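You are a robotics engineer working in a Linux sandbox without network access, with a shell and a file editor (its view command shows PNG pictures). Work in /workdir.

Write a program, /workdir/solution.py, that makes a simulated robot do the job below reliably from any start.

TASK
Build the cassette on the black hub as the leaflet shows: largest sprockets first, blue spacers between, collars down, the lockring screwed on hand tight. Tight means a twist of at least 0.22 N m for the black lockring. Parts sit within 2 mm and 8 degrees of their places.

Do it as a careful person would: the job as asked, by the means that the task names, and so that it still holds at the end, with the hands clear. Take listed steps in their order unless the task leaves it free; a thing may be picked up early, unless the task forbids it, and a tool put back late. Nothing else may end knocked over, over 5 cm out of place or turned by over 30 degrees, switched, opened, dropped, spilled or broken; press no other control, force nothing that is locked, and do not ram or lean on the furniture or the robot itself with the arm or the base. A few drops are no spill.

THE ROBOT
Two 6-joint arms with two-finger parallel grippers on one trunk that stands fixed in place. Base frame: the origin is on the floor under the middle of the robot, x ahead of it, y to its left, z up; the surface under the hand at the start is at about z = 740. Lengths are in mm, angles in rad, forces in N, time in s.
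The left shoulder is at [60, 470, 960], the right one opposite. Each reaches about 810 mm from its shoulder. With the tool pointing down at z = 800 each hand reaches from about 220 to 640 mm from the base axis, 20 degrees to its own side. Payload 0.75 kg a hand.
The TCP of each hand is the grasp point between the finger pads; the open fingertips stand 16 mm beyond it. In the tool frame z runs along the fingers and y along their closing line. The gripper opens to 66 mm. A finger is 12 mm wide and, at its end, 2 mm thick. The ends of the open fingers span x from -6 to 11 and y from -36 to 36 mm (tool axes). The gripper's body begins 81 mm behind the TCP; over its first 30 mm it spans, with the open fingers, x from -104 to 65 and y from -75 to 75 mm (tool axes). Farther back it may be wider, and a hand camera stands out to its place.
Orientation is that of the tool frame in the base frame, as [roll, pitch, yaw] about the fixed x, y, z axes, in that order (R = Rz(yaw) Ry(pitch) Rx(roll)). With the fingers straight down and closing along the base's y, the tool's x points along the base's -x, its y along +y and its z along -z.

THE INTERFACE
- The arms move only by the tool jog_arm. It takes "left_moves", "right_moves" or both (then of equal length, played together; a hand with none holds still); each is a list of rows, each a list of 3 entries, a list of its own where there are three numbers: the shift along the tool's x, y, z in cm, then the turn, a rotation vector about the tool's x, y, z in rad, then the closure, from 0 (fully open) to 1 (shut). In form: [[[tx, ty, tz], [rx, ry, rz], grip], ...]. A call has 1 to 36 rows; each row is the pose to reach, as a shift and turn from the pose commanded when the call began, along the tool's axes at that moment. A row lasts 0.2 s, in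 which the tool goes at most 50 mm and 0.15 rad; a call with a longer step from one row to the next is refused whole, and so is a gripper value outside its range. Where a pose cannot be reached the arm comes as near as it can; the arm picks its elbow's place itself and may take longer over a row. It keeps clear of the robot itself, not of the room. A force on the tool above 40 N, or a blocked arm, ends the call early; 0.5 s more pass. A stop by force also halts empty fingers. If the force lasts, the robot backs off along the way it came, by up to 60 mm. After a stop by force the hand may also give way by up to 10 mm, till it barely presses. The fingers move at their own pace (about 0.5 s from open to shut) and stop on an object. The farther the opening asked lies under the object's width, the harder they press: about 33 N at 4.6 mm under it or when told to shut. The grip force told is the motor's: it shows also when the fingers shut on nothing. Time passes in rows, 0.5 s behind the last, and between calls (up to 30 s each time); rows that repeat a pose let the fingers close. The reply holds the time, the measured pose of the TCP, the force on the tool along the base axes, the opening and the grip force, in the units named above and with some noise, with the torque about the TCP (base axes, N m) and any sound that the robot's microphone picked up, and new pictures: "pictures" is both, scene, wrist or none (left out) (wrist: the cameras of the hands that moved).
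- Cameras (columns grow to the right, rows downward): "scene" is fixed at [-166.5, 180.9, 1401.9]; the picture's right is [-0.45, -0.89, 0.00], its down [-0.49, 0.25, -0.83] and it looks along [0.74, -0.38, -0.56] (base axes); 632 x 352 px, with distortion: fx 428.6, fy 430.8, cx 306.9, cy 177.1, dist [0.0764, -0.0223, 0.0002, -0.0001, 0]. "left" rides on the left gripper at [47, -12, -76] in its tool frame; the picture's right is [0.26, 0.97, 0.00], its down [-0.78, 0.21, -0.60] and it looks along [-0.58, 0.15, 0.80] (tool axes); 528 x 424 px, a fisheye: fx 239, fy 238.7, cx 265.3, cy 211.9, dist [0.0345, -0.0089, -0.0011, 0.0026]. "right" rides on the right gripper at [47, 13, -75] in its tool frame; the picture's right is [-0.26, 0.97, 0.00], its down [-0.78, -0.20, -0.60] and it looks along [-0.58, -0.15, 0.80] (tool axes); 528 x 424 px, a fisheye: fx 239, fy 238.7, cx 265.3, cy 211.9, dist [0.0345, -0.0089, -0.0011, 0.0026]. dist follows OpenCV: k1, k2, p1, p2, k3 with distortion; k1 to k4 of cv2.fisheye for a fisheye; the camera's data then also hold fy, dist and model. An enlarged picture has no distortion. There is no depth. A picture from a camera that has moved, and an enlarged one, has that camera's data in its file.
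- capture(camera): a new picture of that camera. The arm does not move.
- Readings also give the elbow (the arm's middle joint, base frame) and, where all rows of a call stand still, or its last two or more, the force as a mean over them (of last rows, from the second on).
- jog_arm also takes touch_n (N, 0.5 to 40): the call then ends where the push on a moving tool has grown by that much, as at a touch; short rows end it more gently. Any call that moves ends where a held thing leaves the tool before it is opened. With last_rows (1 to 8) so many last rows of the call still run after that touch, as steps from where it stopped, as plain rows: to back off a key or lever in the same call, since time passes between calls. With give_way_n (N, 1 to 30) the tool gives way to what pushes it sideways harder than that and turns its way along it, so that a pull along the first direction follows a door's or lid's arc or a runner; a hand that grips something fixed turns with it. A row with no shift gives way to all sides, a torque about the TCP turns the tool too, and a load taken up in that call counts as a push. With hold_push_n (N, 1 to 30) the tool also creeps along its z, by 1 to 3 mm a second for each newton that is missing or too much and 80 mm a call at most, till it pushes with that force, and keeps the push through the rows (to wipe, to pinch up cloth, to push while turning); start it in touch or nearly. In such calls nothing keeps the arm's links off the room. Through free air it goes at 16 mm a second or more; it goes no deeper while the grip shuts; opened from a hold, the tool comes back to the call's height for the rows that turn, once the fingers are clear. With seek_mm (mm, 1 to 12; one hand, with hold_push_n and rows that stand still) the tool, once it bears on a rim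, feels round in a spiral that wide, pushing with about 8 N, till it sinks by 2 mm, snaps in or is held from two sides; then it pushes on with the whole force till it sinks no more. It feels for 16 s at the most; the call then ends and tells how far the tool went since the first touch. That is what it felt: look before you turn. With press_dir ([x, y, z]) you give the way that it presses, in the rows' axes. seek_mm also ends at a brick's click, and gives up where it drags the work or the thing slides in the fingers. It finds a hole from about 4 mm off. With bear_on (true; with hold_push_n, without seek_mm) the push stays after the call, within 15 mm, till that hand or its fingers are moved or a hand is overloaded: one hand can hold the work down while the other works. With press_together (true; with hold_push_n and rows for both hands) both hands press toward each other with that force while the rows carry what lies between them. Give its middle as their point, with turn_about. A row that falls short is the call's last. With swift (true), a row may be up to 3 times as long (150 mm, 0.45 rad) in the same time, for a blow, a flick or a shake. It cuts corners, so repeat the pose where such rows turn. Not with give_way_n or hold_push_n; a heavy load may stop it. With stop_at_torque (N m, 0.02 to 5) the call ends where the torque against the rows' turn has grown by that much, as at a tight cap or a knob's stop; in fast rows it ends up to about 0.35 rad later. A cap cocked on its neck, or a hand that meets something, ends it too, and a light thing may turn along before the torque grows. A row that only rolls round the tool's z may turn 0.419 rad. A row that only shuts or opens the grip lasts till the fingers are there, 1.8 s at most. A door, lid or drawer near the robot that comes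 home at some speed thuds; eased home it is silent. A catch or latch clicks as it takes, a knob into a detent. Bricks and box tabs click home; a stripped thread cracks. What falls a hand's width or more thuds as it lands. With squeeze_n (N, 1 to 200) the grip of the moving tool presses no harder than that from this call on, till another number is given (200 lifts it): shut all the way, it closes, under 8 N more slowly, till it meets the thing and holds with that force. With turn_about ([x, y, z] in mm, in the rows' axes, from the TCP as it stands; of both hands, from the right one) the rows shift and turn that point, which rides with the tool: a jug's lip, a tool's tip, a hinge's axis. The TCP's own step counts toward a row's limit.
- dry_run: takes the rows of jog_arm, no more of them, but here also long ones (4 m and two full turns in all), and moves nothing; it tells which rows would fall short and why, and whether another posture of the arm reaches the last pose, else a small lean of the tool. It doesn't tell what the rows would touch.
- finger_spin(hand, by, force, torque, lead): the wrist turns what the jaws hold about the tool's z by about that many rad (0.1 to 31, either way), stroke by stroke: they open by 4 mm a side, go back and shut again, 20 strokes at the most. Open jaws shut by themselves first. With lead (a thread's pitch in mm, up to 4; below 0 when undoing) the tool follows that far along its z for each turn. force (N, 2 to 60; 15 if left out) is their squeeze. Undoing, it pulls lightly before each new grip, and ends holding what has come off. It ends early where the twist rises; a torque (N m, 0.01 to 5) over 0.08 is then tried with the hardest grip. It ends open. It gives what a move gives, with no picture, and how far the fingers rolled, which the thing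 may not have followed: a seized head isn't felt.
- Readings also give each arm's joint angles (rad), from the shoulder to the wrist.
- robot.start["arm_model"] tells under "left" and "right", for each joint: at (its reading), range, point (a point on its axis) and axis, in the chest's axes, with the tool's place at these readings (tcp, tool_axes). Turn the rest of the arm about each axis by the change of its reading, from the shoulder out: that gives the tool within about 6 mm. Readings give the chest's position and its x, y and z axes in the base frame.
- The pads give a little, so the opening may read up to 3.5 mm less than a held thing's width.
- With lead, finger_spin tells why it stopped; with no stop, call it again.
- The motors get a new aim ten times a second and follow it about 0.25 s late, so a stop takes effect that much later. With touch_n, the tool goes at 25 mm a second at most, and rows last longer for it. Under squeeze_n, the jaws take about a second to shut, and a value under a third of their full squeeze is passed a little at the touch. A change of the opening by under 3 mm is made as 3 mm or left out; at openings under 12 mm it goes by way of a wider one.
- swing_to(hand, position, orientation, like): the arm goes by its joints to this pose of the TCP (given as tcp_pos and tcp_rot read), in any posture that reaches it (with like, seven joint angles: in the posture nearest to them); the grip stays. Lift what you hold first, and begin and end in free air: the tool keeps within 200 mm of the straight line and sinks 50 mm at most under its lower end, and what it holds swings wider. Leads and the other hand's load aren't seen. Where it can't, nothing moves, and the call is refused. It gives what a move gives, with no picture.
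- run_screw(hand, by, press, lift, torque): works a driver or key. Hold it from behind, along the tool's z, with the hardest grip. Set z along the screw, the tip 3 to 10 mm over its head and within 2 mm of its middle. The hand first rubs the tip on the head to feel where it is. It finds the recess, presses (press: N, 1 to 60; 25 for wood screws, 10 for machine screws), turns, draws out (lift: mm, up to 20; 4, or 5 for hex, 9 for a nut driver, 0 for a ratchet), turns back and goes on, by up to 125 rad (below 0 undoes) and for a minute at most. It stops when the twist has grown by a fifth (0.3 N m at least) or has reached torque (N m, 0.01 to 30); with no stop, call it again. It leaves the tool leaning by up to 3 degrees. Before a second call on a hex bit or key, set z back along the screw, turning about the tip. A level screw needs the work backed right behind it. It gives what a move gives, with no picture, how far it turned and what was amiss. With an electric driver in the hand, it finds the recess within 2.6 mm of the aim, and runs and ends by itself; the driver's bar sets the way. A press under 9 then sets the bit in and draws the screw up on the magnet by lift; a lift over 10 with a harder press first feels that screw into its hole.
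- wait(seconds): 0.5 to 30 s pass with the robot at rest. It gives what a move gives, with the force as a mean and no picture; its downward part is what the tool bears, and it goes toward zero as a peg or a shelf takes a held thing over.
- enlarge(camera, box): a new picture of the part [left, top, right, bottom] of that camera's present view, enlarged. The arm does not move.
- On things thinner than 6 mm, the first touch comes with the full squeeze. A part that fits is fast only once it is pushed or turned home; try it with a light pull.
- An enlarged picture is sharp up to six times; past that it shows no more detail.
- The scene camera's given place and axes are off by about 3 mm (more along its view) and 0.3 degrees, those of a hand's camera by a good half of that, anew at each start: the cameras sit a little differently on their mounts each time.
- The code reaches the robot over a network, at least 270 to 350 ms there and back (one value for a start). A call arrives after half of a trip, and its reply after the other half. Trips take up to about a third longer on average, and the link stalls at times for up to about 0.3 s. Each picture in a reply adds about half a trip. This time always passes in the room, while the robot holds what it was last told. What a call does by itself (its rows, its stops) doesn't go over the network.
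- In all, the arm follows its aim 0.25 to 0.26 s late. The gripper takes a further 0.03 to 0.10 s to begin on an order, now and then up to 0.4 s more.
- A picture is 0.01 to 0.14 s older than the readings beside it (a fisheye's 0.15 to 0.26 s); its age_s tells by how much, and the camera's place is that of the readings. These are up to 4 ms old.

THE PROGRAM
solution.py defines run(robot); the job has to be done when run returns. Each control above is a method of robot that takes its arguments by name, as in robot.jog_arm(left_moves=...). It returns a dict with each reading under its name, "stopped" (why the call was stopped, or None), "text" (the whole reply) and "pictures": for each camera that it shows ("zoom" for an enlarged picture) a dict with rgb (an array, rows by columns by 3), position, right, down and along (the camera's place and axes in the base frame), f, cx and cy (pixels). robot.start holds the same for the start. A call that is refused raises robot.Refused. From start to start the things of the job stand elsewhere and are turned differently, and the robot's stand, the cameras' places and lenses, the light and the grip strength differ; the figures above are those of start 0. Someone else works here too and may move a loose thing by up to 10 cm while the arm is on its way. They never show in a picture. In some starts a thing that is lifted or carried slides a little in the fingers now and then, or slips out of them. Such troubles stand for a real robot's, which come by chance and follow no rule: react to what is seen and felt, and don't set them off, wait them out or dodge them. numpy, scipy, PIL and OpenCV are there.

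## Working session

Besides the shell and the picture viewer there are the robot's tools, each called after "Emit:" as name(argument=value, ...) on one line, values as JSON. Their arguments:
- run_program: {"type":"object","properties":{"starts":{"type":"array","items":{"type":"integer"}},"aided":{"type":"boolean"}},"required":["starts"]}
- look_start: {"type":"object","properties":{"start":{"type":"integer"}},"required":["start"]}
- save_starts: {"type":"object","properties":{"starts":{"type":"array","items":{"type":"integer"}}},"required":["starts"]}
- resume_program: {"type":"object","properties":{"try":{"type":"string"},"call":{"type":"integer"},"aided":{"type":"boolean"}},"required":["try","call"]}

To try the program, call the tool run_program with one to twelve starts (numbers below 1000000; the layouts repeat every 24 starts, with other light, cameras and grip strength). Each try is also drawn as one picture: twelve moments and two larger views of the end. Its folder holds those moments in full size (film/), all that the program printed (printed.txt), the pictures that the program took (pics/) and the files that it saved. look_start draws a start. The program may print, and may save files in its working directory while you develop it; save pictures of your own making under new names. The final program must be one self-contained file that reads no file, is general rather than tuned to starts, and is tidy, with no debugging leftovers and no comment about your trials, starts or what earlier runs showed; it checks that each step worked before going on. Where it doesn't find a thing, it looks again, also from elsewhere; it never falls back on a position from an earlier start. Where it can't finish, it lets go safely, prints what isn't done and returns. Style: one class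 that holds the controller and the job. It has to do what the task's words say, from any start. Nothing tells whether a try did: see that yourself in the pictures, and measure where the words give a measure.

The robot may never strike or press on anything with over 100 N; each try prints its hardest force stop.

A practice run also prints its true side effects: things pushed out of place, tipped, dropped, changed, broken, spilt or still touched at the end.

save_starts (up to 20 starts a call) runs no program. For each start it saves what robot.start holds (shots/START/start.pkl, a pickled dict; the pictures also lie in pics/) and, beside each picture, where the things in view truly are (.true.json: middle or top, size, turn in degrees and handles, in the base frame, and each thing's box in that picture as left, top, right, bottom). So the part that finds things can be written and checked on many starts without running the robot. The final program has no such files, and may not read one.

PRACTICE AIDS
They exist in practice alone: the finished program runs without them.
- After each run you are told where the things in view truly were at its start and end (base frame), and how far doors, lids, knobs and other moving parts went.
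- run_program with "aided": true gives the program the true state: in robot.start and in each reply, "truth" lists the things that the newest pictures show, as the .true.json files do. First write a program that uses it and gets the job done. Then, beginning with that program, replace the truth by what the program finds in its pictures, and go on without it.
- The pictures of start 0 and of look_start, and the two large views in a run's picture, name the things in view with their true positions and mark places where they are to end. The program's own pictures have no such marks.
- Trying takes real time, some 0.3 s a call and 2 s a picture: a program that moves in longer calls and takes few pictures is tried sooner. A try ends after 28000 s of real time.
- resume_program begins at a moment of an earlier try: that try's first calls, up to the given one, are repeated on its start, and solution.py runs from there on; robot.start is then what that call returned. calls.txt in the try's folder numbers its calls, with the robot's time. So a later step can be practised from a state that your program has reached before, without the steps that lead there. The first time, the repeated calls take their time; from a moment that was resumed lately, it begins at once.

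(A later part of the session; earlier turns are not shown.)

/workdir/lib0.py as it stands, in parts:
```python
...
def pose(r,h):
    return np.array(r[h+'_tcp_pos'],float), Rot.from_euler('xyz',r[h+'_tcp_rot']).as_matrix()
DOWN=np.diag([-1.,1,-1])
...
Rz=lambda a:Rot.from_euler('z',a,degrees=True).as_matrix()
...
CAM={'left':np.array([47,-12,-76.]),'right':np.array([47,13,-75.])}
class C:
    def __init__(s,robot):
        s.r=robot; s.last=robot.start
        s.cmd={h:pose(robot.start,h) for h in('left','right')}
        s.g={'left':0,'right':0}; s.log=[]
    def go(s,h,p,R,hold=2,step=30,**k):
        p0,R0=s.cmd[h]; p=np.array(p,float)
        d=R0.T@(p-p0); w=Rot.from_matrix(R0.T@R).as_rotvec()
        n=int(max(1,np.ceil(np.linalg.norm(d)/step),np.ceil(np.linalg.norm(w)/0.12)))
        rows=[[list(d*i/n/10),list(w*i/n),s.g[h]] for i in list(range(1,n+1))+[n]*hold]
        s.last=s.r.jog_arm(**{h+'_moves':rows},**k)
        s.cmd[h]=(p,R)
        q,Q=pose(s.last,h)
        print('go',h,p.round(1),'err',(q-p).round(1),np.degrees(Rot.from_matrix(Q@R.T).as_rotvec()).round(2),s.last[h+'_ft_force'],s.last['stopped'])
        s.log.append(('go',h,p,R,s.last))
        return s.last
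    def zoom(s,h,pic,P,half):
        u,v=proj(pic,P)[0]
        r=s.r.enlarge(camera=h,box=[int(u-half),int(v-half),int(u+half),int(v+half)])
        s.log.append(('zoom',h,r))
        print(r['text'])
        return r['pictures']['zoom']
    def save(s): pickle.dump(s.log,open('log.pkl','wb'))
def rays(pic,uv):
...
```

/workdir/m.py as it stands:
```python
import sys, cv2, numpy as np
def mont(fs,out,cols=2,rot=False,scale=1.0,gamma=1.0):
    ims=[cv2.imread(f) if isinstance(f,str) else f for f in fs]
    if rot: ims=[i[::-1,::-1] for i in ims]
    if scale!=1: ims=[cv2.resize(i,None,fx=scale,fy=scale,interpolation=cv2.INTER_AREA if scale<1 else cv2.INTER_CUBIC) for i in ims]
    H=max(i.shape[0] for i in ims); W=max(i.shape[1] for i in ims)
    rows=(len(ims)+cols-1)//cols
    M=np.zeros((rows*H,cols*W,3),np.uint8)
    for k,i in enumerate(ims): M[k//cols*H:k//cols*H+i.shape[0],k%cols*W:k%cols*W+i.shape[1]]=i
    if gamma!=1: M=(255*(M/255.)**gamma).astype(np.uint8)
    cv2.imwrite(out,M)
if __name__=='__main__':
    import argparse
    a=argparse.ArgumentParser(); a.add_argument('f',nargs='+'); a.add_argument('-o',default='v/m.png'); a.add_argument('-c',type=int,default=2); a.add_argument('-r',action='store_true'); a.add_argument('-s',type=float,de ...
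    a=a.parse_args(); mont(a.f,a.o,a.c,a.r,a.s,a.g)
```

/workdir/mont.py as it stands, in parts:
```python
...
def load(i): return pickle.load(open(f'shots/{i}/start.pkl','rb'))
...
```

```bash
cd /workdir; python3 - <<'E'
import pickle, numpy as np
for i in (0,1,5,10,13):
    s=pickle.load(open(f'shots/{i}/start.pkl','rb'))
    for h in ('left','right'):
        m=s['arm_model'][h]; P=np.array(m['point']); t=np.array(m['tcp'])
        print(i,h,P[0],P[1],np.linalg.norm(P[3]-P[1]).round(1),np.linalg.norm(P[5]-P[3]).round(1),np.linalg.norm(t-P[5]).round(1), np.round(np.array(m['at'])-s[h+'_joint angles'],4), (t+s['chest position']-s[h+'_tcp_pos']).round(1))
E
cat >> lib0.py <<'E'
LIM=np.array([[-3.05433,3.05433],[-1.81514,1.22173],[0.03491,3.10669],[-3.05433,3.05433],[-1.8326,2.19911],[-3.05433,3.05433]])
class Kin:
    def __init__(s,start,h):
        m=start['arm_model'][h]; k=[0,1,3,4,5,6]
        s.at=np.array(m['at'])[k]; s.pt=np.array(m['point'])[k]+start['chest position']; s.ax=np.array(m['axis'])[k]
        s.ax/=np.linalg.norm(s.ax,axis=1)[:,None]
        s.tcp=np.array(m['tcp'])+start['chest position']
        s.R=Rot.from_matrix(np.array(m['tool_axes']).T).as_matrix()
    def fk(s,q,full=False):
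        R=np.eye(3); t=np.zeros(3); pts=[]; axs=[]
        for i in range(6):
            pts.append(R@s.pt[i]+t); axs.append(R@s.ax[i])
            Q=cv2.Rodrigues(s.ax[i]*(q[i]-s.at[i]))[0]
            t=t+R@(s.pt[i]-Q@s.pt[i]); R=R@Q
        p=R@s.tcp+t; R=R@s.R
        return (p,R,np.array(pts),np.array(axs)) if full else (p,R)
    def jac(s,q):
        p,R,pts,axs=s.fk(q,True)
        return p,R,np.vstack([np.cross(axs,p-pts).T,axs.T*200])
    def ik(s,p,R,q0):
        q=np.array(q0,float)
        for _ in range(100):
            a,A,J=s.jac(q)
            e=np.r_[p-a,200*Rot.from_matrix(R@A.T).as_rotvec()]
            if np.abs(e).max()<0.01: break
            d=np.linalg.solve(J.T@J+25*np.eye(6),J.T@e)
            q=np.clip(q+d/max(1,np.abs(d).max()/0.3),LIM[:,0],LIM[:,1]); q[2]=max(q[2],0.2)
        return q,np.linalg.norm(e)
def joints(r,h): return np.array(r[h+'_joint angles'])[[0,1,3,4,5,6]]
E
python3 - <<'E'
from lib0 import *
s=pickle.load(open('shots/0/start.pkl','rb'))
L=pickle.load(open('runs/006_start0/log.pkl','rb'))
for e in L:
    if e[0]=='go':
        h=e[1]; r=e[4]; K=Kin(s,h); p,R=K.fk(joints(r,h)); a,A=pose(r,h)
        print(h,(p-a).round(1),np.degrees(Rot.from_matrix(R@A.T).as_rotvec()).round(2))
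for h in ('left','right'):
    K=Kin(s,h); p,R,pts,axs=K.fk(np.zeros(6),True); print(h,p.round(1),R.round(3),pts.round(1),axs.round(3))
E
```

```text
0 left [ 60. 470. -48.] [ 60. 470.   0.] 305.8 300.0 199.7 [-0.0013  0.0002  0.     -0.0011  0.0004 -0.0009  0.0002] [-0.2  0.1  0.1]
0 right [  60.  -470.   -48.1] [  60. -470.    0.] 305.9 300.0 199.7 [-0.     -0.0003  0.     -0.0003  0.0002 -0.0006  0.0006] [0.  0.2 0.1]
1 left [ 60. 470. -48.] [ 60. 470.   0.] 305.8 300.0 199.8 [ 0.0001  0.0002  0.      0.0007 -0.0002  0.0008  0.    ] [ 0.1  0.  -0.2]
1 right [  60.  -470.   -48.1] [  60. -470.    0.] 305.9 300.0 199.7 [-0.0003 -0.0006  0.     -0.0005  0.001  -0.0002  0.0007] [ 0.  -0.2 -0.2]
5 left [ 60. 470. -48.] [ 60. 470.   0.] 305.8 300.0 199.8 [-0.0001  0.0004  0.      0.0001  0.0002 -0.0004 -0.0002] [ 0.   0.1 -0.1]
5 right [  60.  -470.   -48.1] [  60. -470.    0.] 305.8 300.1 199.8 [ 0.001  -0.0006  0.      0.0006  0.0001 -0.0006 -0.0001] [-0.1  0.1  0. ]
10 left [ 60.  470.  -48.1] [ 60. 470.   0.] 305.9 300.1 199.7 [ 0.0008 -0.0003  0.      0.0003 -0.0003  0.0001 -0.0001] [-0.4 -0.1  0.2]
10 right [  60. -470.  -48.] [  60. -470.    0.] 305.9 300.0 199.7 [-0.0006  0.0002  0.     -0.0009  0.0007  0.0001  0.    ] [0.1 0.1 0.2]
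13 left [ 60.  470.  -48.1] [ 60. 470.   0.] 305.8 300.0 199.7 [ 0.0007 -0.0001  0.     -0.0001  0.0011 -0.0008 -0.0001] [0.1 0.  0.3]
13 right [  60. -470.  -48.] [  60. -470.    0.] 305.9 300.0 199.7 [-0.0003  0.0003  0.      0.0006 -0.0002  0.0003 -0.0004] [0.2 0.1 0.3]
left [-0.2  0.  -0.1] [ 0.06  0.08 -0.02]
right [-0.5  0.2  0.2] [ 0.03 -0.01  0.09]
right [ 0.1 -0.5 -0.1] [-0.03  0.03 -0.06]
right [-0.2 -0.  -0.2] [-0.08 -0.    0.03]
right [ 0.1  0.  -0.1] [ 0.01 -0.05 -0.02]
right [-0.1  0.2 -0. ] [-0.   -0.04 -0.06]
right [-0.3  0.1 -0.2] [-0.01  0.03  0.01]
right [0.2 0.3 0.1] [ 0.01 -0.02 -0.02]
left [ 119.5  470.1 1759.7] [[ 1.     0.001 -0.001]
 [-0.001  1.     0.   ]
 [ 0.001 -0.     1.   ]] [[  59.9  470.1  912. ]
 [  59.9  470.1  960. ]
 [ 119.5  470.1 1260. ]
 [ 119.4  470.1 1459.9]
 [ 119.5  470.1 1560. ]
 [ 119.6  470.1 1664.7]] [[ 0.  0. -1.]
 [-0.  1.  0.]
 [-0.  1.  0.]
 [ 0.  0. -1.]
 [ 0.  1. -0.]
 [-0. -0. -1.]]
right [ 119.5 -469.9 1759.7] [[ 1.    -0.001 -0.001]
 [ 0.001  1.    -0.   ]
 [ 0.001  0.     1.   ]] [[  59.9 -469.9  911.9]
 [  59.9 -469.9  960. ]
 [ 119.5 -469.9 1260. ]
 [ 119.5 -469.9 1460. ]
 [ 119.5 -469.9 1560. ]
 [ 119.5 -469.9 1664.7]] [[ 0.  0.  1.]
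 [ 0.  1.  0.]
 [ 0.  1. -0.]
 [ 0. -0.  1.]
 [ 0.  1.  0.]
 [ 0. -0.  1.]]
```

```bash
cd /workdir; python3 - <<'E'
s=open('lib0.py').read()
s=s[:s.index('LIM=np')]
s=s.replace("class C:","class C0:")
s+='''
LIM=np.array([[-3.05433,3.05433],[-1.81514,1.22173],[0.03491,3.10669],[-3.05433,3.05433],[-1.8326,2.19911],[-3.05433,3.05433]])
def rz(a): c,s=np.cos(a),np.sin(a); return np.array([[c,-s,0],[s,c,0],[0,0,1]])
def ry(a): c,s=np.cos(a),np.sin(a); return np.array([[c,0,s],[0,1,0],[-s,0,c]])
SG={'left':-1,'right':1}
def fk(h,q,full=False):
    s=SG[h]; S=np.array([60,-470.*s,960]); R1=rz(s*q[0]); R2=R1@ry(q[1]); E=S+R2@[59.5,0,300]; R3=R2@ry(q[2]); W=E+R3@[0,0,300.]
    R4=R3@rz(s*q[3]); R5=R4@ry(q[4]); R=R5@rz(s*q[5]); p=W+R[:,2]*199.7
    if full: return p,R,np.array([S,S,E,W,W,W]),np.array([s*R1[:,2],R1[:,1],R1[:,1],s*R3[:,2],R4[:,1],s*R[:,2]])
    return p,R
def ik(h,p,R,flip=False):
    s=SG[h]; W=p-R[:,2]*199.7-[60,-470.*s,960]; a=np.arctan2(W[1],W[0]); r=np.hypot(W[0],W[1]); D=np.hypot(r,W[2])
    L1=np.hypot(59.5,300); o=np.arctan2(59.5,300); c=(D*D-L1*L1-300**2)/(2*L1*300)
    if abs(c)>1: return None
    e=np.arccos(c); q2=np.arctan2(r,W[2])-np.arctan2(300*np.sin(e),L1+300*np.cos(e))-o; q3=e+o
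    M=(rz(a)@ry(q2+q3)).T@R; g=-1 if flip else 1
    q=np.array([s*a,q2,q3,s*np.arctan2(g*M[1,2],g*M[0,2]),g*np.arccos(np.clip(M[2,2],-1,1)),s*np.arctan2(g*M[2,1],-g*M[2,0])])
    return q
def ok(q,m=0.05): return q is not None and (q>LIM[:,0]+m).all() and (q<LIM[:,1]-m).all() and q[2]>0.3
def joints(r,h): return np.array(r[h+'_joint angles'])[[0,1,3,4,5,6]]
CAMR={'left':np.array([[0.26,0.97,0],[-0.78,0.21,-0.6],[-0.58,0.15,0.8]]).T,'right':np.array([[-0.26,0.97,0],[-0.78,-0.2,-0.6],[-0.58,-0.15,0.8]]).T}
CAMR={h:Rot.from_matrix(v).as_matrix() for h,v in CAMR.items()}
def lookpose(h,P,v,d,q0,rolls=range(0,360,10),zmin=None):
    v=np.array(v,float); v/=np.linalg.norm(v); a=np.cross(v,[0.3,0.2,0.1]); a/=np.linalg.norm(a); B=np.c_[a,np.cross(v,a),v]; best=None
    for r in rolls:
        R=B@Rz(r)@CAMR[h].T; p=np.array(P)-v*d-R@CAM[h]
        for fl in (False,True):
            q=ik(h,p,R,fl)
            if not ok(q,0.1): continue
            c=np.linalg.norm(q-q0)+3*fl
            if best is None or c<best[0]: best=(c,q)
    return best and best[1]
class C(C0):
    def __init__(s,robot):
        super().__init__(robot); s.q={h:joints(robot.start,h) for h in SG}
    def goq(s,h,q,hold=2,**k):
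        q0=s.q[h]; n=1
        while True:
            P=[fk(h,q0+(q-q0)*i/n) for i in range(n+1)]
            if all(np.linalg.norm(a[0]-b[0])<35 and Rot.from_matrix(a[1].T@b[1]).magnitude()<0.13 for a,b in zip(P,P[1:])) and np.abs(q-q0).max()/n<0.15: break
            n+=1
        P=P[1:]+[P[-1]]*hold
        while P:
            part,P=P[:18],P[18:]; p0,R0=s.cmd[h]
            rows=[[list(R0.T@(p-p0)/10),list(Rot.from_matrix(R0.T@R).as_rotvec()),s.g[h]] for p,R in part]
            s.last=s.r.jog_arm(**{h+'_moves':rows},**(k if not P else {})); s.cmd[h]=part[-1]
        s.q[h]=q; p,R=s.cmd[h]; a,A=pose(s.last,h)
        print('goq',h,q.round(2),p.round(1),'err',(a-p).round(1),np.degrees(joints(s.last,h)-q).round(2),s.last[h+'_ft_force'],s.last['stopped'],[k for k in s.last if 'reach' in k])
        s.log.append(('go',h,p,R,s.last))
        return s.last
    def go(s,h,p,R,**k):
        r=super().go(h,p,R,**k); s.q[h]=ik(h,np.array(p,float),R,s.q[h][4]<0); return r
'''
open('lib0.py','w').write(s)
E
python3 - <<'E'
from lib0 import *
L=pickle.load(open('runs/006_start0/log.pkl','rb'))
for e in L[:4]:
    if e[0]=='go':
        h=e[1]; r=e[4]; p,R=fk(h,joints(r,h)); a,A=pose(r,h)
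        print(h,(p-a).round(1),np.degrees(Rot.from_matrix(R@A.T).as_rotvec()).round(2),ik(h,a,A).round(3),joints(r,h))
        if h in r.get('pictures',{}):
            pic=r['pictures'][h]; print(A.T@(pic['position']-a), (A.T@np.array([pic['right'],pic['down'],pic['along']]).T).T.round(4))
for i in (0,1,2):
  s=pickle.load(open(f'shots/{i}/start.pkl','rb'))
  for h in SG:
    a,A=pose(s,h); pic=s['pictures'][h]; print(i,h,(A.T@(pic['position']-a)).round(2), (A.T@np.array([pic['right'],pic['down'],pic['along']]).T).T.round(4).tolist(),pic['f'],pic['cx'],pic['dist'])
q=lookpose('right',[495,-100,895],[0,0,-1],130,joints(s,'right')); print(q,fk('right',q))
E
```

```text
left [-0.1 -0.  -0.1] [ 0.06  0.11 -0.06] [ 0.415 -0.195  1.855  0.007  1.494  0.418] [ 0.415 -0.194  1.854  0.007  1.496  0.417]
right [-0.5  0.1  0.3] [0.05 0.03 0.13] [0.671 0.808 0.411 0.286 2.198 0.803] [0.672 0.806 0.414 0.286 2.197 0.801]
[ 46.54285992  12.4343016  -74.84971833] [[-2.553e-01  9.669e-01 -2.000e-04]
 [-7.757e-01 -2.050e-01 -5.970e-01]
 [-5.772e-01 -1.524e-01  8.023e-01]]
right [ 0.1 -0.5 -0.1] [-0.03  0.07 -0.01] [ 0.861  0.3    1.453 -0.193  1.254  0.909] [ 0.86   0.3    1.454 -0.192  1.255  0.908]
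[ 47.13307776  12.63921094 -74.54624959] [[-2.544e-01  9.671e-01  4.000e-04]
 [-7.761e-01 -2.038e-01 -5.968e-01]
 [-5.770e-01 -1.521e-01  8.023e-01]]
0 left [ 47.5  -12.79 -74.01] [[0.2561, 0.9666, 0.0007], [-0.7758, 0.206, -0.5964], [-0.5767, 0.1521, 0.8026]] 239.0 265.3 [ 0.0345 -0.0089 -0.0011  0.0026]
0 right [ 46.72  12.93 -74.96] [[-0.2557, 0.9668, 0.0006], [-0.7749, -0.2046, -0.598], [-0.578, -0.1535, 0.8015]] 239.0 265.3 [ 0.0345 -0.0089 -0.0011  0.0026]
1 left [ 46.95 -12.44 -74.03] [[0.2572, 0.9664, -0.0], [-0.7759, 0.2065, -0.5961], [-0.5761, 0.1533, 0.8028]] 239.0 265.3 [ 0.0345 -0.0089 -0.0011  0.0026]
1 right [ 47.48  12.38 -74.59] [[-0.2551, 0.9668, 0.0012], [-0.7761, -0.204, -0.5968], [-0.5769, -0.1532, 0.8024]] 239.0 265.3 [ 0.0345 -0.0089 -0.0011  0.0026]
2 left [ 46.74 -12.49 -73.92] [[0.2551, 0.9669, 0.0005], [-0.7755, 0.2049, -0.5972], [-0.5776, 0.152, 0.8021]] 239.0 265.3 [ 0.0345 -0.0089 -0.0011  0.0026]
2 right [ 47.21  12.41 -74.54] [[-0.258, 0.9662, 0.0013], [-0.7754, -0.2063, -0.5969], [-0.5763, -0.1551, 0.8024]] 239.0 265.3 [ 0.0345 -0.0089 -0.0011  0.0026]
[0.51227634 0.68140341 1.09009048 0.65322532 1.24665399 1.41185096] (array([493.04181828, -94.4873669 , 935.73199677]), array([[-0.43019527,  0.89163286, -0.14114843],
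       [ 0.69282642,  0.42633985,  0.58157191],
       [ 0.57872582,  0.15239812, -0.80115619]]))
```

```bash
cd /workdir; cat lib0.py > solution.py; cat >> solution.py <<'E'
def redc(pic):
    im=pic['rgb'].astype(float)
    m=((im[...,0]>2.2*im[...,1])&(im[...,0]>2.2*im[...,2])&(im[...,0]>35)).astype(np.uint8)
    n,lab,st,ce=cv2.connectedComponentsWithStats(m); k=1+np.argmax(st[1:,4]); return ce[k]
def run(robot):
    c=C(robot)
    r=c.go('left',[330,350,1043],DOWN)
    hub=np.array([495,-100,895.]); off=np.zeros(3)
    for v,d in (([0,0,-1],190),([0,0,-1],135),([0,0,-1],135),([0.4,0.3,-1],135),([0.7,0.6,-0.6],150),([0.7,0.6,-0.15],170)):
        q=lookpose('right',hub+off+[0,0,10],v,d,c.q['right'])
        r=c.goq('right',q,pictures='wrist'); pic=r['pictures']['right']
        uv=redc(pic); ray=rays(pic,uv)[0]; P=pic['position']+ray*((hub-pic['position'])@ray)
        if v[0]==0: off=P-hub
        print('off',off)
        c.zoom('right',pic,P,46)
        if v[0]>0.5: c.zoom('right',pic,P-[0,0,40],110)
    c.go('right',fk('right',q)[0]+[-50,-50,60],fk('right',q)[1])
    for P in ([510,-208,764],[416,-281,764]):
        P=np.array(P,float)
        r=c.goq('right',lookpose('right',P+off+[0,0,10],[0,0,-1],200,c.q['right']))
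        r=c.goq('right',lookpose('right',P+off+[0,0,10],[0,0,-1],145,c.q['right']),pictures='wrist')
        c.zoom('right',r['pictures']['right'],P+off,56)
        r=c.goq('right',lookpose('right',P+off+[0,0,10],[0,0,-1],200,c.q['right']))
    c.save()
E
```

```text
(no output)
```

Emit:
run_program(starts=[0], aided=true)

```text
start 0: the program ran to its end; ended at 40 s after 25 calls; force stops 0; side effects: none; picture: runs/007_start0/film.png
truly, at the start (base frame, mm): sprocket cluster middle [429.0, 17.0, 812.0], turned 105.0 degrees; blue spacer middle [427.0, -197.0, 763.0], turned -98.0 degrees; twenty-one-tooth sprocket middle [405.0, 94.0, 794.0], turned 15.0 degrees; blue spacer middle [404.0, -365.0, 763.0], turned -98.0 degrees; nineteen-tooth sprocket middle [437.0, -21.0, 790.0], turned 15.0 degrees; blue spacer middle [499.0, -292.0, 763.0], turned -98.0 degrees; seventeen-tooth sprocket middle [396.0, 133.0, 786.0], turned 15.0 degrees; fifteen-tooth sprocket middle [418.0, 57.0, 782.0], turned -75.0 degrees; thirteen-tooth sprocket middle [510.0, -208.0, 764.0], turned -98.0 degrees; eleven-tooth sprocket middle [416.0, -281.0, 764.0], turned -98.0 degrees; black lockring middle [488.0, -377.0, 757.0], turned -98.0 degrees; sprocket holder middle [418.0, 56.0, 759.0], turned -75.0 degrees; peg board middle [457.0, -287.0, 752.0], turned -98.0 degrees
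truly, at the end (base frame, mm): sprocket cluster middle [429.0, 17.0, 812.0], turned 105.0 degrees; blue spacer middle [427.0, -197.0, 763.0], turned -98.0 degrees; twenty-one-tooth sprocket middle [405.0, 94.0, 794.0], turned 15.0 degrees; blue spacer middle [404.0, -365.0, 763.0], turned -98.0 degrees; nineteen-tooth sprocket middle [437.0, -21.0, 790.0], turned 15.0 degrees; blue spacer middle [499.0, -292.0, 763.0], turned -98.0 degrees; seventeen-tooth sprocket middle [396.0, 133.0, 786.0], turned 15.0 degrees; fifteen-tooth sprocket middle [418.0, 57.0, 782.0], turned -75.0 degrees; thirteen-tooth sprocket middle [510.0, -208.0, 764.0], turned -98.0 degrees; eleven-tooth sprocket middle [416.0, -281.0, 764.0], turned -98.0 degrees; black lockring middle [488.0, -377.0, 757.0], turned -98.0 degrees; peg board middle [457.0, -287.0, 752.0], turned -98.0 degrees; sprocket holder middle [418.0, 56.0, 759.0], turned -75.0 degrees; new ratchet ring middle [470.0, 550.0, 744.0], turned -90.0 degrees; cassette leaflet middle [743.0, -62.0, 873.0], turned -69.0 degrees; yellow scrap tray middle [620.0, 290.0, 755.0], turned -90.0 degrees
.31062439   1.05469456]
5.54 times; it has an f, cx and cy of its own
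goq right [0.49 0.67 1.06 0.65 1.3  1.42] [ 499.5 -106.8  951.8] err [0.2 1.5 6. ] [ 0.06 -0.09 -0.85  0.08  0.66  0.21] [2.4, 1.0, 4.3] None []
off [  8.66173089 -11.60799743   0.16719326]
5.60 times; it has an f, cx and cy of its own
goq right [0.49 0.68 1.04 0.65 1.3  1.42] [ 501.7 -106.1  950.9] err [-0.8  1.   0.9] [ 0.1   0.02 -0.32  0.12  0.4   0.18] [-13.4, -6.1, -1.4] None []
off [  9.11050988 -11.31485932   0.1026915 ]
5.60 times; it has an f, cx and cy of its own
goq right [0.46 0.57 1.3  0.76 1.17 0.58] [ 483.4 -119.7  945.4] err [ -0.1   0.8 -16.3] [ 0.12  2.   -0.4  -0.11  0.13 -0.02] [14.0, 6.3, -0.8] None []
off [  9.11050988 -11.31485932   0.1026915 ]
5.57 times; it has an f, cx and cy of its own
goq right [ 0.51  0.38  1.59  0.62  0.89 -0.31] [ 461.4 -143.8  934.1] err [  0.    0.6 -12.4] [-0.07  1.73 -0.65  0.12  0.71  0.24] [9.7, 4.2, -1.8] None []
off [  9.11050988 -11.31485932   0.1026915 ]
5.49 times; it has an f, cx and cy of its own
1.79 times; it has an f, cx and cy of its own
goq right [ 0.63  0.2   2.04  0.71  0.17 -0.94] [ 442.9 -163.8  912.3] err [ 0.3 -0.3 -9.1] [-0.06  1.31 -0.42 -0.96  0.46  1.01] [8.1, 5.2, -3.3] None []
off [  9.11050988 -11.31485932   0.1026915 ]
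5.45 times; it has an f, cx and cy of its own
1.72 times; it has an f, cx and cy of its own
go right [ 392.9 -213.8  972.3] err [ 1.7  2.6 -5.2] [-0.32  0.54  0.14] [6.7, 4.9, -1.9] None
goq right [ 0.68  0.48  1.62 -0.76  0.79 -1.95] [ 524.9 -220.4  884.8] err [-0.7 -0.4  2.3] [-0.07 -0.48  0.32  0.3  -0.14  0.26] [-7.4, -6.4, 0.1] None []
goq right [ 0.68  0.59  1.66 -0.87  0.7  -1.8 ] [ 524.9 -220.4  829.8] err [2.1 2.2 5. ] [ 0.05 -0.25 -0.46  0.22  0.23  0.22] [1.6, 1.3, 2.6] None []
4.53 times; it has an f, cx and cy of its own
goq right [ 0.68  0.48  1.62 -0.76  0.79 -1.95] [ 524.9 -220.4  884.8] err [ -4.   -1.4 -16. ] [ 0.05  1.53  0.32  0.3  -0.09  0.03] [-1.2, -1.7, -5.7] None []
goq right [ 0.73  0.26  1.99 -0.82  0.93 -1.51] [ 430.2 -295.3  884.8] err [ 1.5  1.  -6.7] [-0.4   1.07 -0.52  0.59 -0.49 -0.89] [7.1, 5.1, -3.6] None []
goq right [ 0.73  0.39  2.03 -0.93  0.82 -1.34] [ 430.2 -295.3  829.8] err [2.6 2.3 5.4] [ 0.01 -0.51 -0.48  0.05  0.16  0.03] [1.0, 1.5, 4.4] None []
4.52 times; it has an f, cx and cy of its own
goq right [ 0.73  0.26  1.99 -0.82  0.93 -1.51] [ 430.2 -295.3  884.8] err [ -3.8  -2.9 -12. ] [ 0.01  1.24  0.86 -0.38 -0.6   0.72] [-0.1, -1.7, -7.0] None []
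```

```bash
cd /workdir; F=(runs/007_start0/pics/*zoom.png); python3 m.py ${F[2]} ${F[3]} ${F[6]} ${F[7]} ${F[8]} ${F[9]} -c 3 -s 0.95 -g 0.7
```

```text
(no output)
```

View /workdir/v/m.png

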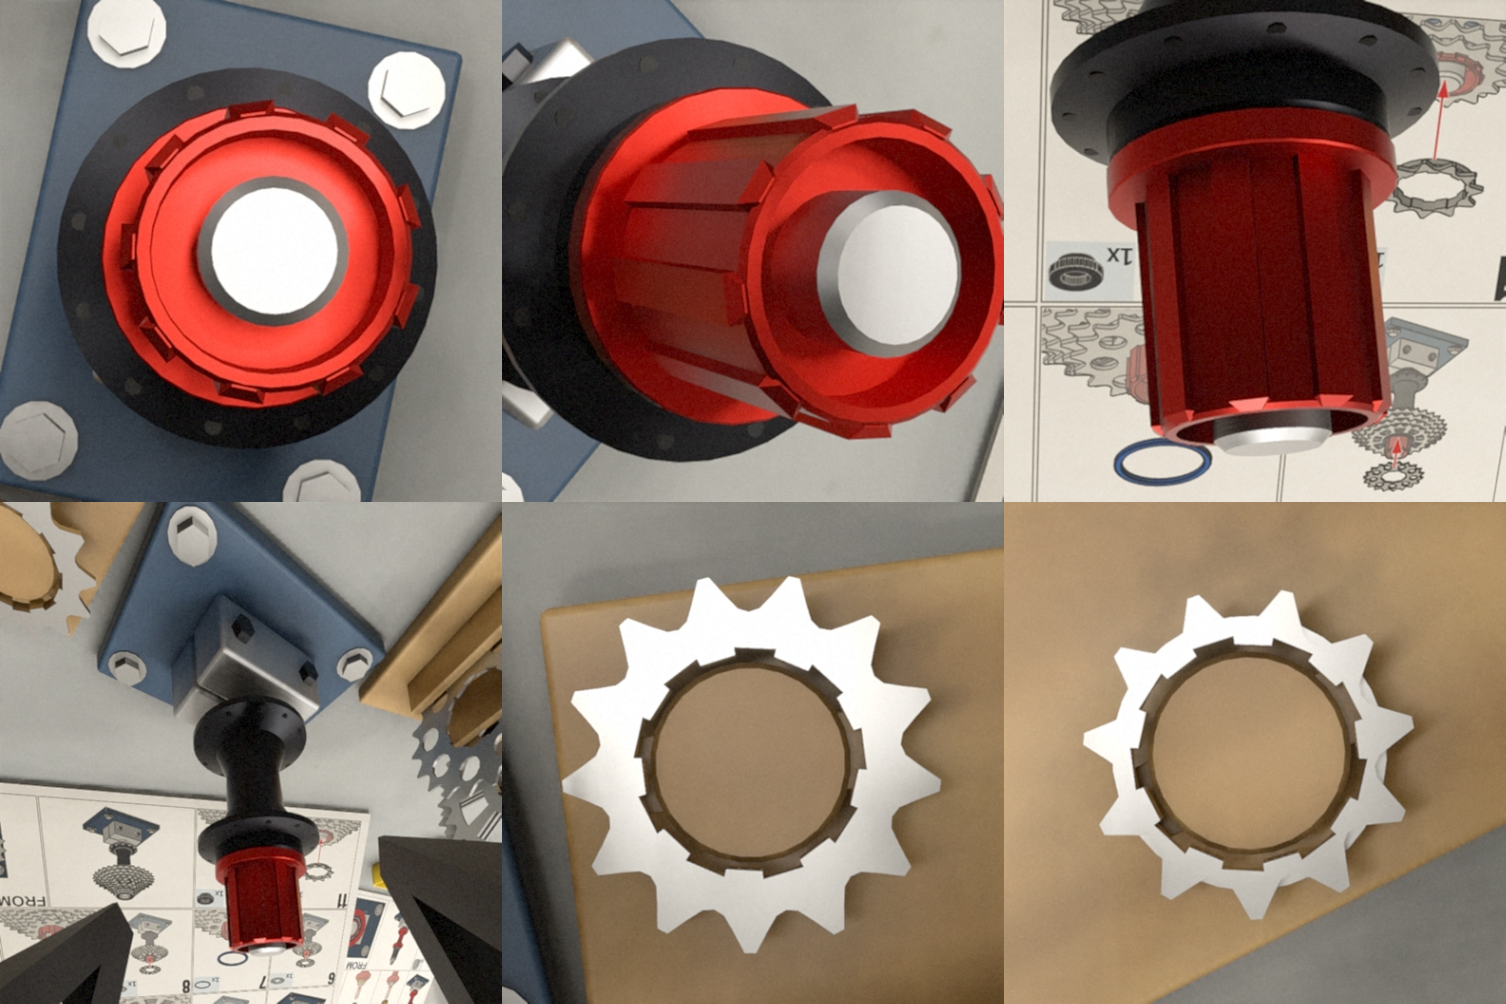

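```bash
cd /workdir; cat > unw.py <<'E'
import cv2, numpy as np, glob
F=sorted(glob.glob('runs/007_start0/pics/*zoom.png'))
out=[]
for f,c,r0,r1 in ((F[2],(286,263),125,175),(F[8],(262,272),95,145),(F[9],(262,272),95,145)):
    im=cv2.imread(f); a=np.radians(np.arange(0,360,0.25)); r=np.arange(r0,r1,0.35)
    X=c[0]+r[:,None]*np.cos(a); Y=c[1]+r[:,None]*np.sin(a)
    u=cv2.remap(im,X.astype('f4'),Y.astype('f4'),cv2.INTER_CUBIC); u=(255*(u/255.)**0.7).astype('u1')
    for k in range(0,360,20): cv2.line(u,(k*4,0),(k*4,8),(0,255,0),1)
    out.append(u)
cv2.imwrite('v/m.png',np.vstack(out))
E
python3 unw.py
```

```text
(no output)
```

View /workdir/v/m.png

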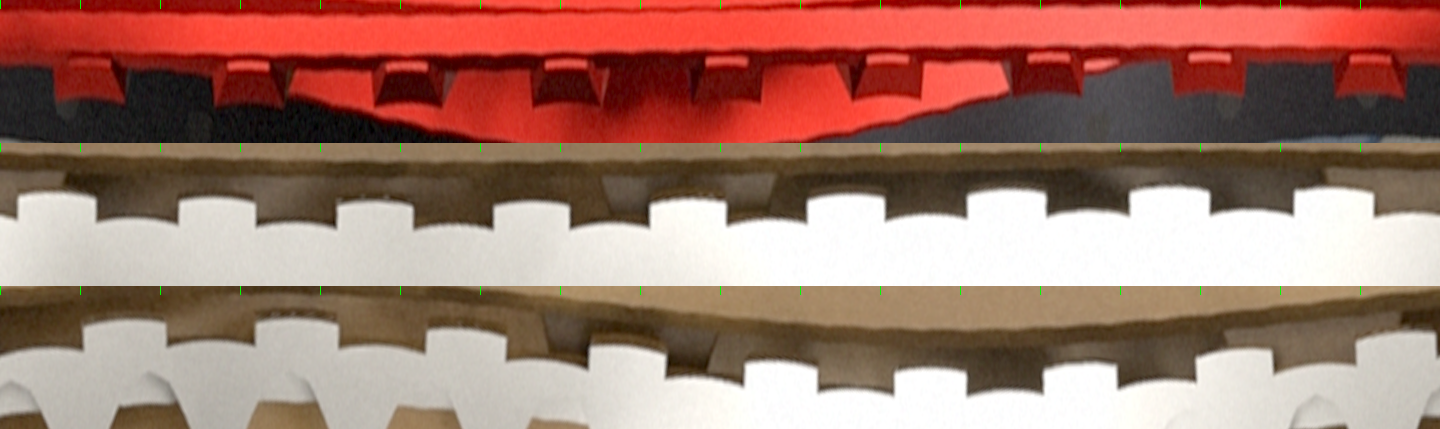

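```bash
cd /workdir; cat lib0.py > solution.py; cat >> solution.py <<'E'
BODY=np.array([[x,y,z] for x in(-104,65) for y in(-75,75) for z in(-81,-150)]+[[0,36,16],[0,-36,16]],float)
def clear(h,q):
    p,R=fk(h,q); B=p+BODY@R.T
    return B[:,2].min()>925 and B[:,0].max()<600
def run(robot):
    c=C(robot); rng=np.random.default_rng(1)
    park={'left':ik('left',np.array([300,480,1060.]),DOWN),'right':ik('right',np.array([300,-480,1060.]),DOWN)}
    c.goq('left',park['left'])
    for h in ('right','left'):
        n=0
        while n<28:
            P=np.array([470,-110,780])+rng.uniform(-1,1,3)*[40,90,20]
            az=rng.uniform(0,2*np.pi); t=rng.uniform(0,1.15); v=[np.sin(t)*np.cos(az),np.sin(t)*np.sin(az),-np.cos(t)]
            q=lookpose(h,P,v,rng.uniform(250,400),c.q[h],rolls=[rng.uniform(0,360)])
            if q is None or q[4]<0.25 or abs(q[3])>2: continue
            if not all(clear(h,c.q[h]+(q-c.q[h])*a) for a in np.linspace(0,1,15)): continue
            c.goq(h,q,hold=3,pictures='wrist'); n+=1
        c.goq(h,park[h])
    c.log.append(('start',robot.start))
    c.save()
E
```

```text
(no output)
```

Emit:
run_program(starts=[0,4], aided=true)

```text
start 0: the program ran to its end; ended at 348 s after 98 calls; force stops 0; side effects: none; picture: runs/008_start0/film.png
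truly, at the start (base frame, mm): sprocket cluster middle [429.0, 17.0, 812.0], turned 105.0 degrees; blue spacer middle [427.0, -197.0, 763.0], turned -98.0 degrees; twenty-one-tooth sprocket middle [405.0, 94.0, 794.0], turned 15.0 degrees; blue spacer middle [404.0, -365.0, 763.0], turned -98.0 degrees; nineteen-tooth sprocket middle [437.0, -21.0, 790.0], turned 15.0 degrees; blue spacer middle [499.0, -292.0, 763.0], turned -98.0 degrees; seventeen-tooth sprocket middle [396.0, 133.0, 786.0], turned 15.0 degrees; fifteen-tooth sprocket middle [418.0, 57.0, 782.0], turned -75.0 degrees; thirteen-tooth sprocket middle [510.0, -208.0, 764.0], turned -98.0 degrees; eleven-tooth sprocket middle [416.0, -281.0, 764.0], turned -98.0 degrees; black lockring middle [488.0, -377.0, 757.0], turned -98.0 degrees; sprocket holder middle [418.0, 56.0, 759.0], turned -75.0 degrees; peg board middle [457.0, -287.0, 752.0], turned -98.0 degrees
truly, at the end (base frame, mm): sprocket cluster middle [429.0, 17.0, 812.0], turned 105.0 degrees; blue spacer middle [427.0, -197.0, 763.0], turned -98.0 degrees; twenty-one-tooth sprocket middle [405.0, 94.0, 794.0], turned 15.0 degrees; blue spacer middle [404.0, -365.0, 763.0], turned -98.0 degrees; nineteen-tooth sprocket middle [437.0, -21.0, 790.0], turned 15.0 degrees; blue spacer middle [499.0, -292.0, 763.0], turned -98.0 degrees; seventeen-tooth sprocket middle [396.0, 133.0, 786.0], turned 15.0 degrees; fifteen-tooth sprocket middle [418.0, 57.0, 782.0], turned -75.0 degrees; thirteen-tooth sprocket middle [510.0, -208.0, 764.0], turned -98.0 degrees; eleven-tooth sprocket middle [416.0, -281.0, 764.0], turned -98.0 degrees; black lockring middle [488.0, -377.0, 757.0], turned -98.0 degrees; peg board middle [457.0, -287.0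, 752.0], turned -98.0 degrees
[ 0.    1.58 -0.34 -0.25  0.09 -0.38] [6.0, -7.9, -1.0] None []
goq left [ 1.02  0.83  0.52 -0.58  1.49 -2.05] [ 468.3    8.7 1022.4] err [0.4 0.3 4.3] [-0.17  0.   -1.04  0.41  0.55 -0.3 ] [-10.1, 17.6, -4.5] None []
goq left [ 0.96  0.48  1.32 -0.12  0.58  2.75] [426.5 -31.6 985.2] err [ -0.7  -1.5 -16.8] [ 0.13  1.68 -0.23 -0.21  0.31 -0.23] [7.7, -12.3, -0.2] None []
goq left [0.73 0.8  0.65 0.61 1.44 1.5 ] [ 430.2  -14.4 1003.7] err [0.2 0.7 3.5] [-0.06 -0.46  0.36  0.25 -0.12  0.  ] [-15.0, 11.6, -5.5] None []
goq left [ 0.61  0.38  1.42  0.57  1.4  -0.26] [373.3 122.6 980.6] err [ 0.2 -1.6 -9.9] [ 0.01  1.39 -0.19  0.32  0.14  0.02] [8.7, -5.5, -0.9] None []
goq left [0.95 0.37 1.21 0.34 0.91 1.74] [ 356.4  -36.7 1065.6] err [  0.1   0.8 -16.5] [-0.01  1.08  0.63 -0.24  0.33  0.07] [0.2, -0.4, -3.4] None []
goq left [0.95 0.71 0.65 0.08 1.03 2.71] [ 440.2  -83.2 1064.4] err [-0.  -0.1  5.2] [ 0.04  0.22 -1.46 -0.11  1.04  0.06] [-11.5, 14.7, -7.0] None []
goq left [0.58 0.56 1.16 0.98 1.39 0.59] [ 407.1   43.9 1024.6] err [  2.3  -2.  -14.5] [ 0.06  1.7  -0.29 -0.14 -0.17  0.2 ] [12.2, -9.4, -0.4] None []
goq left [ 1.18  0.27  1.63 -1.06  0.59 -1.89] [ 364.3  -10.5 1033.3] err [  1.4  -0.4 -14.2] [-0.02  1.4   0.22 -0.65  0.17  1.18] [4.5, -11.1, -0.5] None []
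goq left [1.07 0.19 1.67 0.14 0.93 0.44] [263.7  46.1 970.1] err [ 0.7 -1.4 -9.1] [ 0.17  1.34 -0.27 -0.3  -0.14 -0.05] [5.8, -10.1, -2.3] None []
goq left [0.72 0.2  1.71 0.51 0.3  2.77] [ 463.6   76.6 1032.4] err [  0.3  -0.7 -11.1] [-0.23  1.14 -0.05  1.58  0.49 -1.67] [9.2, -6.8, -0.1] None []
goq left [0.98 0.37 1.26 0.06 1.48 0.15] [ 310.7   72.3 1000.2] err [0.7 1.8 4.3] [-0.22 -0.7   0.35  0.14 -0.15  0.13] [-4.4, 6.1, -2.5] None []
goq left [0.8  0.88 0.5  0.3  0.96 2.71] [ 517.   -70.3 1030.3] err [-1.4  0.1  4. ] [ 0.06  0.33 -1.62 -0.14  1.55  0.15] [-12.6, 12.1, -2.5] None []
goq left [ 1.18  0.65  0.86 -0.64  1.19 -2.57] [ 395.2  -53.4 1038.6] err [  0.5  -3.7 -19.3] [ 0.08  1.85 -0.29  0.06 -0.13  0.53] [7.6, -17.1, 1.6] None []
goq left [ 1.03  1.02  0.31 -0.44  1.38 -2.54] [467.9 -52.  979.2] err [ 1.2 -1.5  7.7] [ 0.09  1.31 -3.93 -0.09  1.34 -1.  ] [-0.6, 1.3, 1.4] None []
goq left [ 1.22  0.46  1.2  -0.06  1.14  1.45] [262.  -44.5 987.8] err [  2.2   0.3 -15.3] [-0.12  1.73 -0.29 -0.34  0.49 -0.16] [5.7, -14.5, 1.6] None []
goq left [-0.04 -0.39  1.96 -0.    1.57 -0.04] [ 300.  480. 1060.] err [ 3.6  1.3 -4.1] [-1.22  0.89  0.05  1.09 -0.63 -1.11] [7.3, -0.1, 3.4] None []

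start 4: the program ran to its end; ended at 349 s after 98 calls; force stops 0; side effects: none; picture: runs/008_start4/film.png
truly, at the start (base frame, mm): sprocket cluster middle [386.0, -45.0, 812.0], turned 54.0 degrees; blue spacer middle [422.0, -191.0, 763.0], turned -111.0 degrees; twenty-one-tooth sprocket middle [432.0, 22.0, 794.0], turned -36.0 degrees; blue spacer middle [361.0, -350.0, 763.0], turned -111.0 degrees; nineteen-tooth sprocket middle [362.0, -75.0, 790.0], turned -36.0 degrees; blue spacer middle [470.0, -301.0, 763.0], turned -111.0 degrees; seventeen-tooth sprocket middle [456.0, 54.0, 786.0], turned -36.0 degrees; fifteen-tooth sprocket middle [411.0, -11.0, 782.0], turned -126.0 degrees; thirteen-tooth sprocket middle [500.0, -221.0, 764.0], turned -111.0 degrees; eleven-tooth sprocket middle [392.0, -270.0, 764.0], turned -111.0 degrees; black lockring middle [439.0, -380.0, 757.0], turned -111.0 degrees; peg board middle [431.0, -285.0, 752.0], turned -111.0 degrees; sprocket holder middle [411.0, -11.0, 759.0], turned -126.0 degrees; cassette leaflet middle [750.0, -102.0, 873.0], turned -82.0 degrees
truly, at the end (base frame, mm): sprocket cluster middle [386.0, -45.0, 812.0], turned 54.0 degrees; blue spacer middle [422.0, -191.0, 763.0], turned -111.0 degrees; twenty-one-tooth sprocket middle [432.0, 22.0, 794.0], turned -36.0 degrees; blue spacer middle [361.0, -350.0, 763.0], turned -111.0 degrees; nineteen-tooth sprocket middle [362.0, -75.0, 790.0], turned -36.0 degrees; blue spacer middle [470.0, -301.0, 763.0], turned -111.0 degrees; seventeen-tooth sprocket middle [456.0, 54.0, 786.0], turned -36.0 degrees; fifteen-tooth sprocket middle [411.0, -11.0, 782.0], turned -126.0 degrees; thirteen-tooth sprocket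 middle [500.0, -221.0, 764.0], turned -111.0 degrees; eleven-tooth sprocket middle [392.0, -270.0, 764.0], turned -111.0 degrees; black lockring middle [439.0, -380.0, 757.0], turned -111.0 degrees; new ratchet ring middle [470.0, 550.0, 744.0], turned -90.0 degrees; black freehub body middle [500.0, 615.0, 760.0], turned -90.0 degrees; peg board middle [431.0, -285.0, 752.0], turned -111.0 degrees; ratchet spring middle [540.0, 550.0, 743.0], turned -90.0 degrees; tall red riser middle [460.0, 690.0, 750.0], turned -90.0 degrees
9] [ 0.    1.4   0.29 -0.25 -0.19 -0.38] [7.4, -12.7, 1.6] None []
goq left [ 1.02  0.83  0.52 -0.58  1.49 -2.05] [ 468.3    8.7 1022.4] err [0.3 0.9 3.6] [-0.06 -0.06 -0.58  0.18  0.26 -0.13] [-9.3, 16.6, -5.0] None []
goq left [ 0.96  0.48  1.32 -0.12  0.58  2.75] [426.5 -31.6 985.2] err [ -0.3  -1.3 -17.5] [ 0.13  1.79 -0.46  0.08  0.54 -0.11] [7.4, -11.8, -0.1] None []
goq left [0.73 0.8  0.65 0.61 1.44 1.5 ] [ 430.2  -14.4 1003.7] err [-0.3  0.6  4.3] [-0.06 -0.4   0.02  0.19  0.05  0.17] [-14.3, 12.7, -4.4] None []
goq left [ 0.61  0.38  1.42  0.57  1.4  -0.26] [373.3 122.6 980.6] err [ 0.2  0.5 -8. ] [-0.28  1.22 -0.19  0.43  0.43 -0.27] [10.9, -7.2, -0.2] None []
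goq left [0.95 0.37 1.21 0.34 0.91 1.74] [ 356.4  -36.7 1065.6] err [  3.2   0.9 -14.9] [-0.42  1.2   0.35  0.33  0.1  -0.34] [4.7, -3.8, -1.0] None []
goq left [0.95 0.71 0.65 0.08 1.03 2.71] [ 440.2  -83.2 1064.4] err [-1.4  2.9  4.1] [-0.08 -1.16  1.35  0.18 -0.4  -0.34] [-10.7, 16.6, -6.7] None []
goq left [0.58 0.56 1.16 0.98 1.39 0.59] [ 407.1   43.9 1024.6] err [  2.8  -0.9 -13.8] [-0.11  1.59 -0.18  0.04 -0.17  0.08] [12.6, -9.3, -0.4] None []
goq left [ 1.18  0.27  1.63 -1.06  0.59 -1.89] [ 364.3  -10.5 1033.3] err [  1.6  -1.1 -12.4] [-0.02  1.4  -0.12 -0.25  0.4   0.61] [4.0, -9.7, -0.8] None []
goq left [1.07 0.19 1.67 0.14 0.93 0.44] [263.7  46.1 970.1] err [ 0.3 -0.1 -8.7] [ 0.05  1.06  0.13 -0.18 -0.14  0.07] [3.0, -7.4, -2.0] None []
goq left [0.72 0.2  1.71 0.51 0.3  2.77] [ 463.6   76.6 1032.4] err [-0.4 -0.9 -7.7] [-0.    0.74  0.07  0.67  0.26 -0.75] [5.2, -4.8, 0.6] None []
goq left [0.98 0.37 1.26 0.06 1.48 0.15] [ 310.7   72.3 1000.2] err [-1.3  2.5  3.4] [-0.11 -1.22  1.15  0.14 -0.66  0.02] [-6.1, 9.2, -3.8] None []
goq left [0.8  0.88 0.5  0.3  0.96 2.71] [ 517.   -70.3 1030.3] err [-1.3  0.6  2.6] [-0.06 -0.36  0.04  0.26  0.35 -0.31] [-4.7, 3.2, 0.7] None []
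goq left [ 1.18  0.65  0.86 -0.64  1.19 -2.57] [ 395.2  -53.4 1038.6] err [  1.1  -2.7 -18.1] [-0.09  1.85 -0.35  0.23  0.04  0.13] [8.1, -16.1, 2.4] None []
goq left [ 1.03  1.02  0.31 -0.44  1.38 -2.54] [467.9 -52.  979.2] err [-2.3 -1.9  3.1] [ 0.26  0.62 -1.7  -0.09  0.82 -0.49] [-4.9, 7.2, 0.5] None []
goq left [ 1.22  0.46  1.2  -0.06  1.14  1.45] [262.  -44.5 987.8] err [  2.5   1.3 -13.4] [-0.12  1.44 -0.12 -0.57  0.49 -0.16] [6.1, -14.9, 1.0] None []
goq left [-0.04 -0.39  1.96 -0.    1.57 -0.04] [ 300.  480. 1060.] err [ 1.6  2.1 -3.2] [-1.4   0.6   0.16  1.2  -0.23 -1.34] [7.7, -0.6, 2.2] None []
```

```bash
ls /workdir/runs
```

```text
002_start1
004_start0
005_start0
006_start0
007_start0
008_start0
008_start4
```

```bash
cd /workdir; F=(runs/008_start0/pics/*_right.png); G=(runs/008_start4/pics/*_left.png); python3 m.py ${F[2]} ${F[5]} ${F[9]} ${G[3]} ${G[7]} ${G[12]} -c 3 -s 0.9
```

```text
(no output)
```

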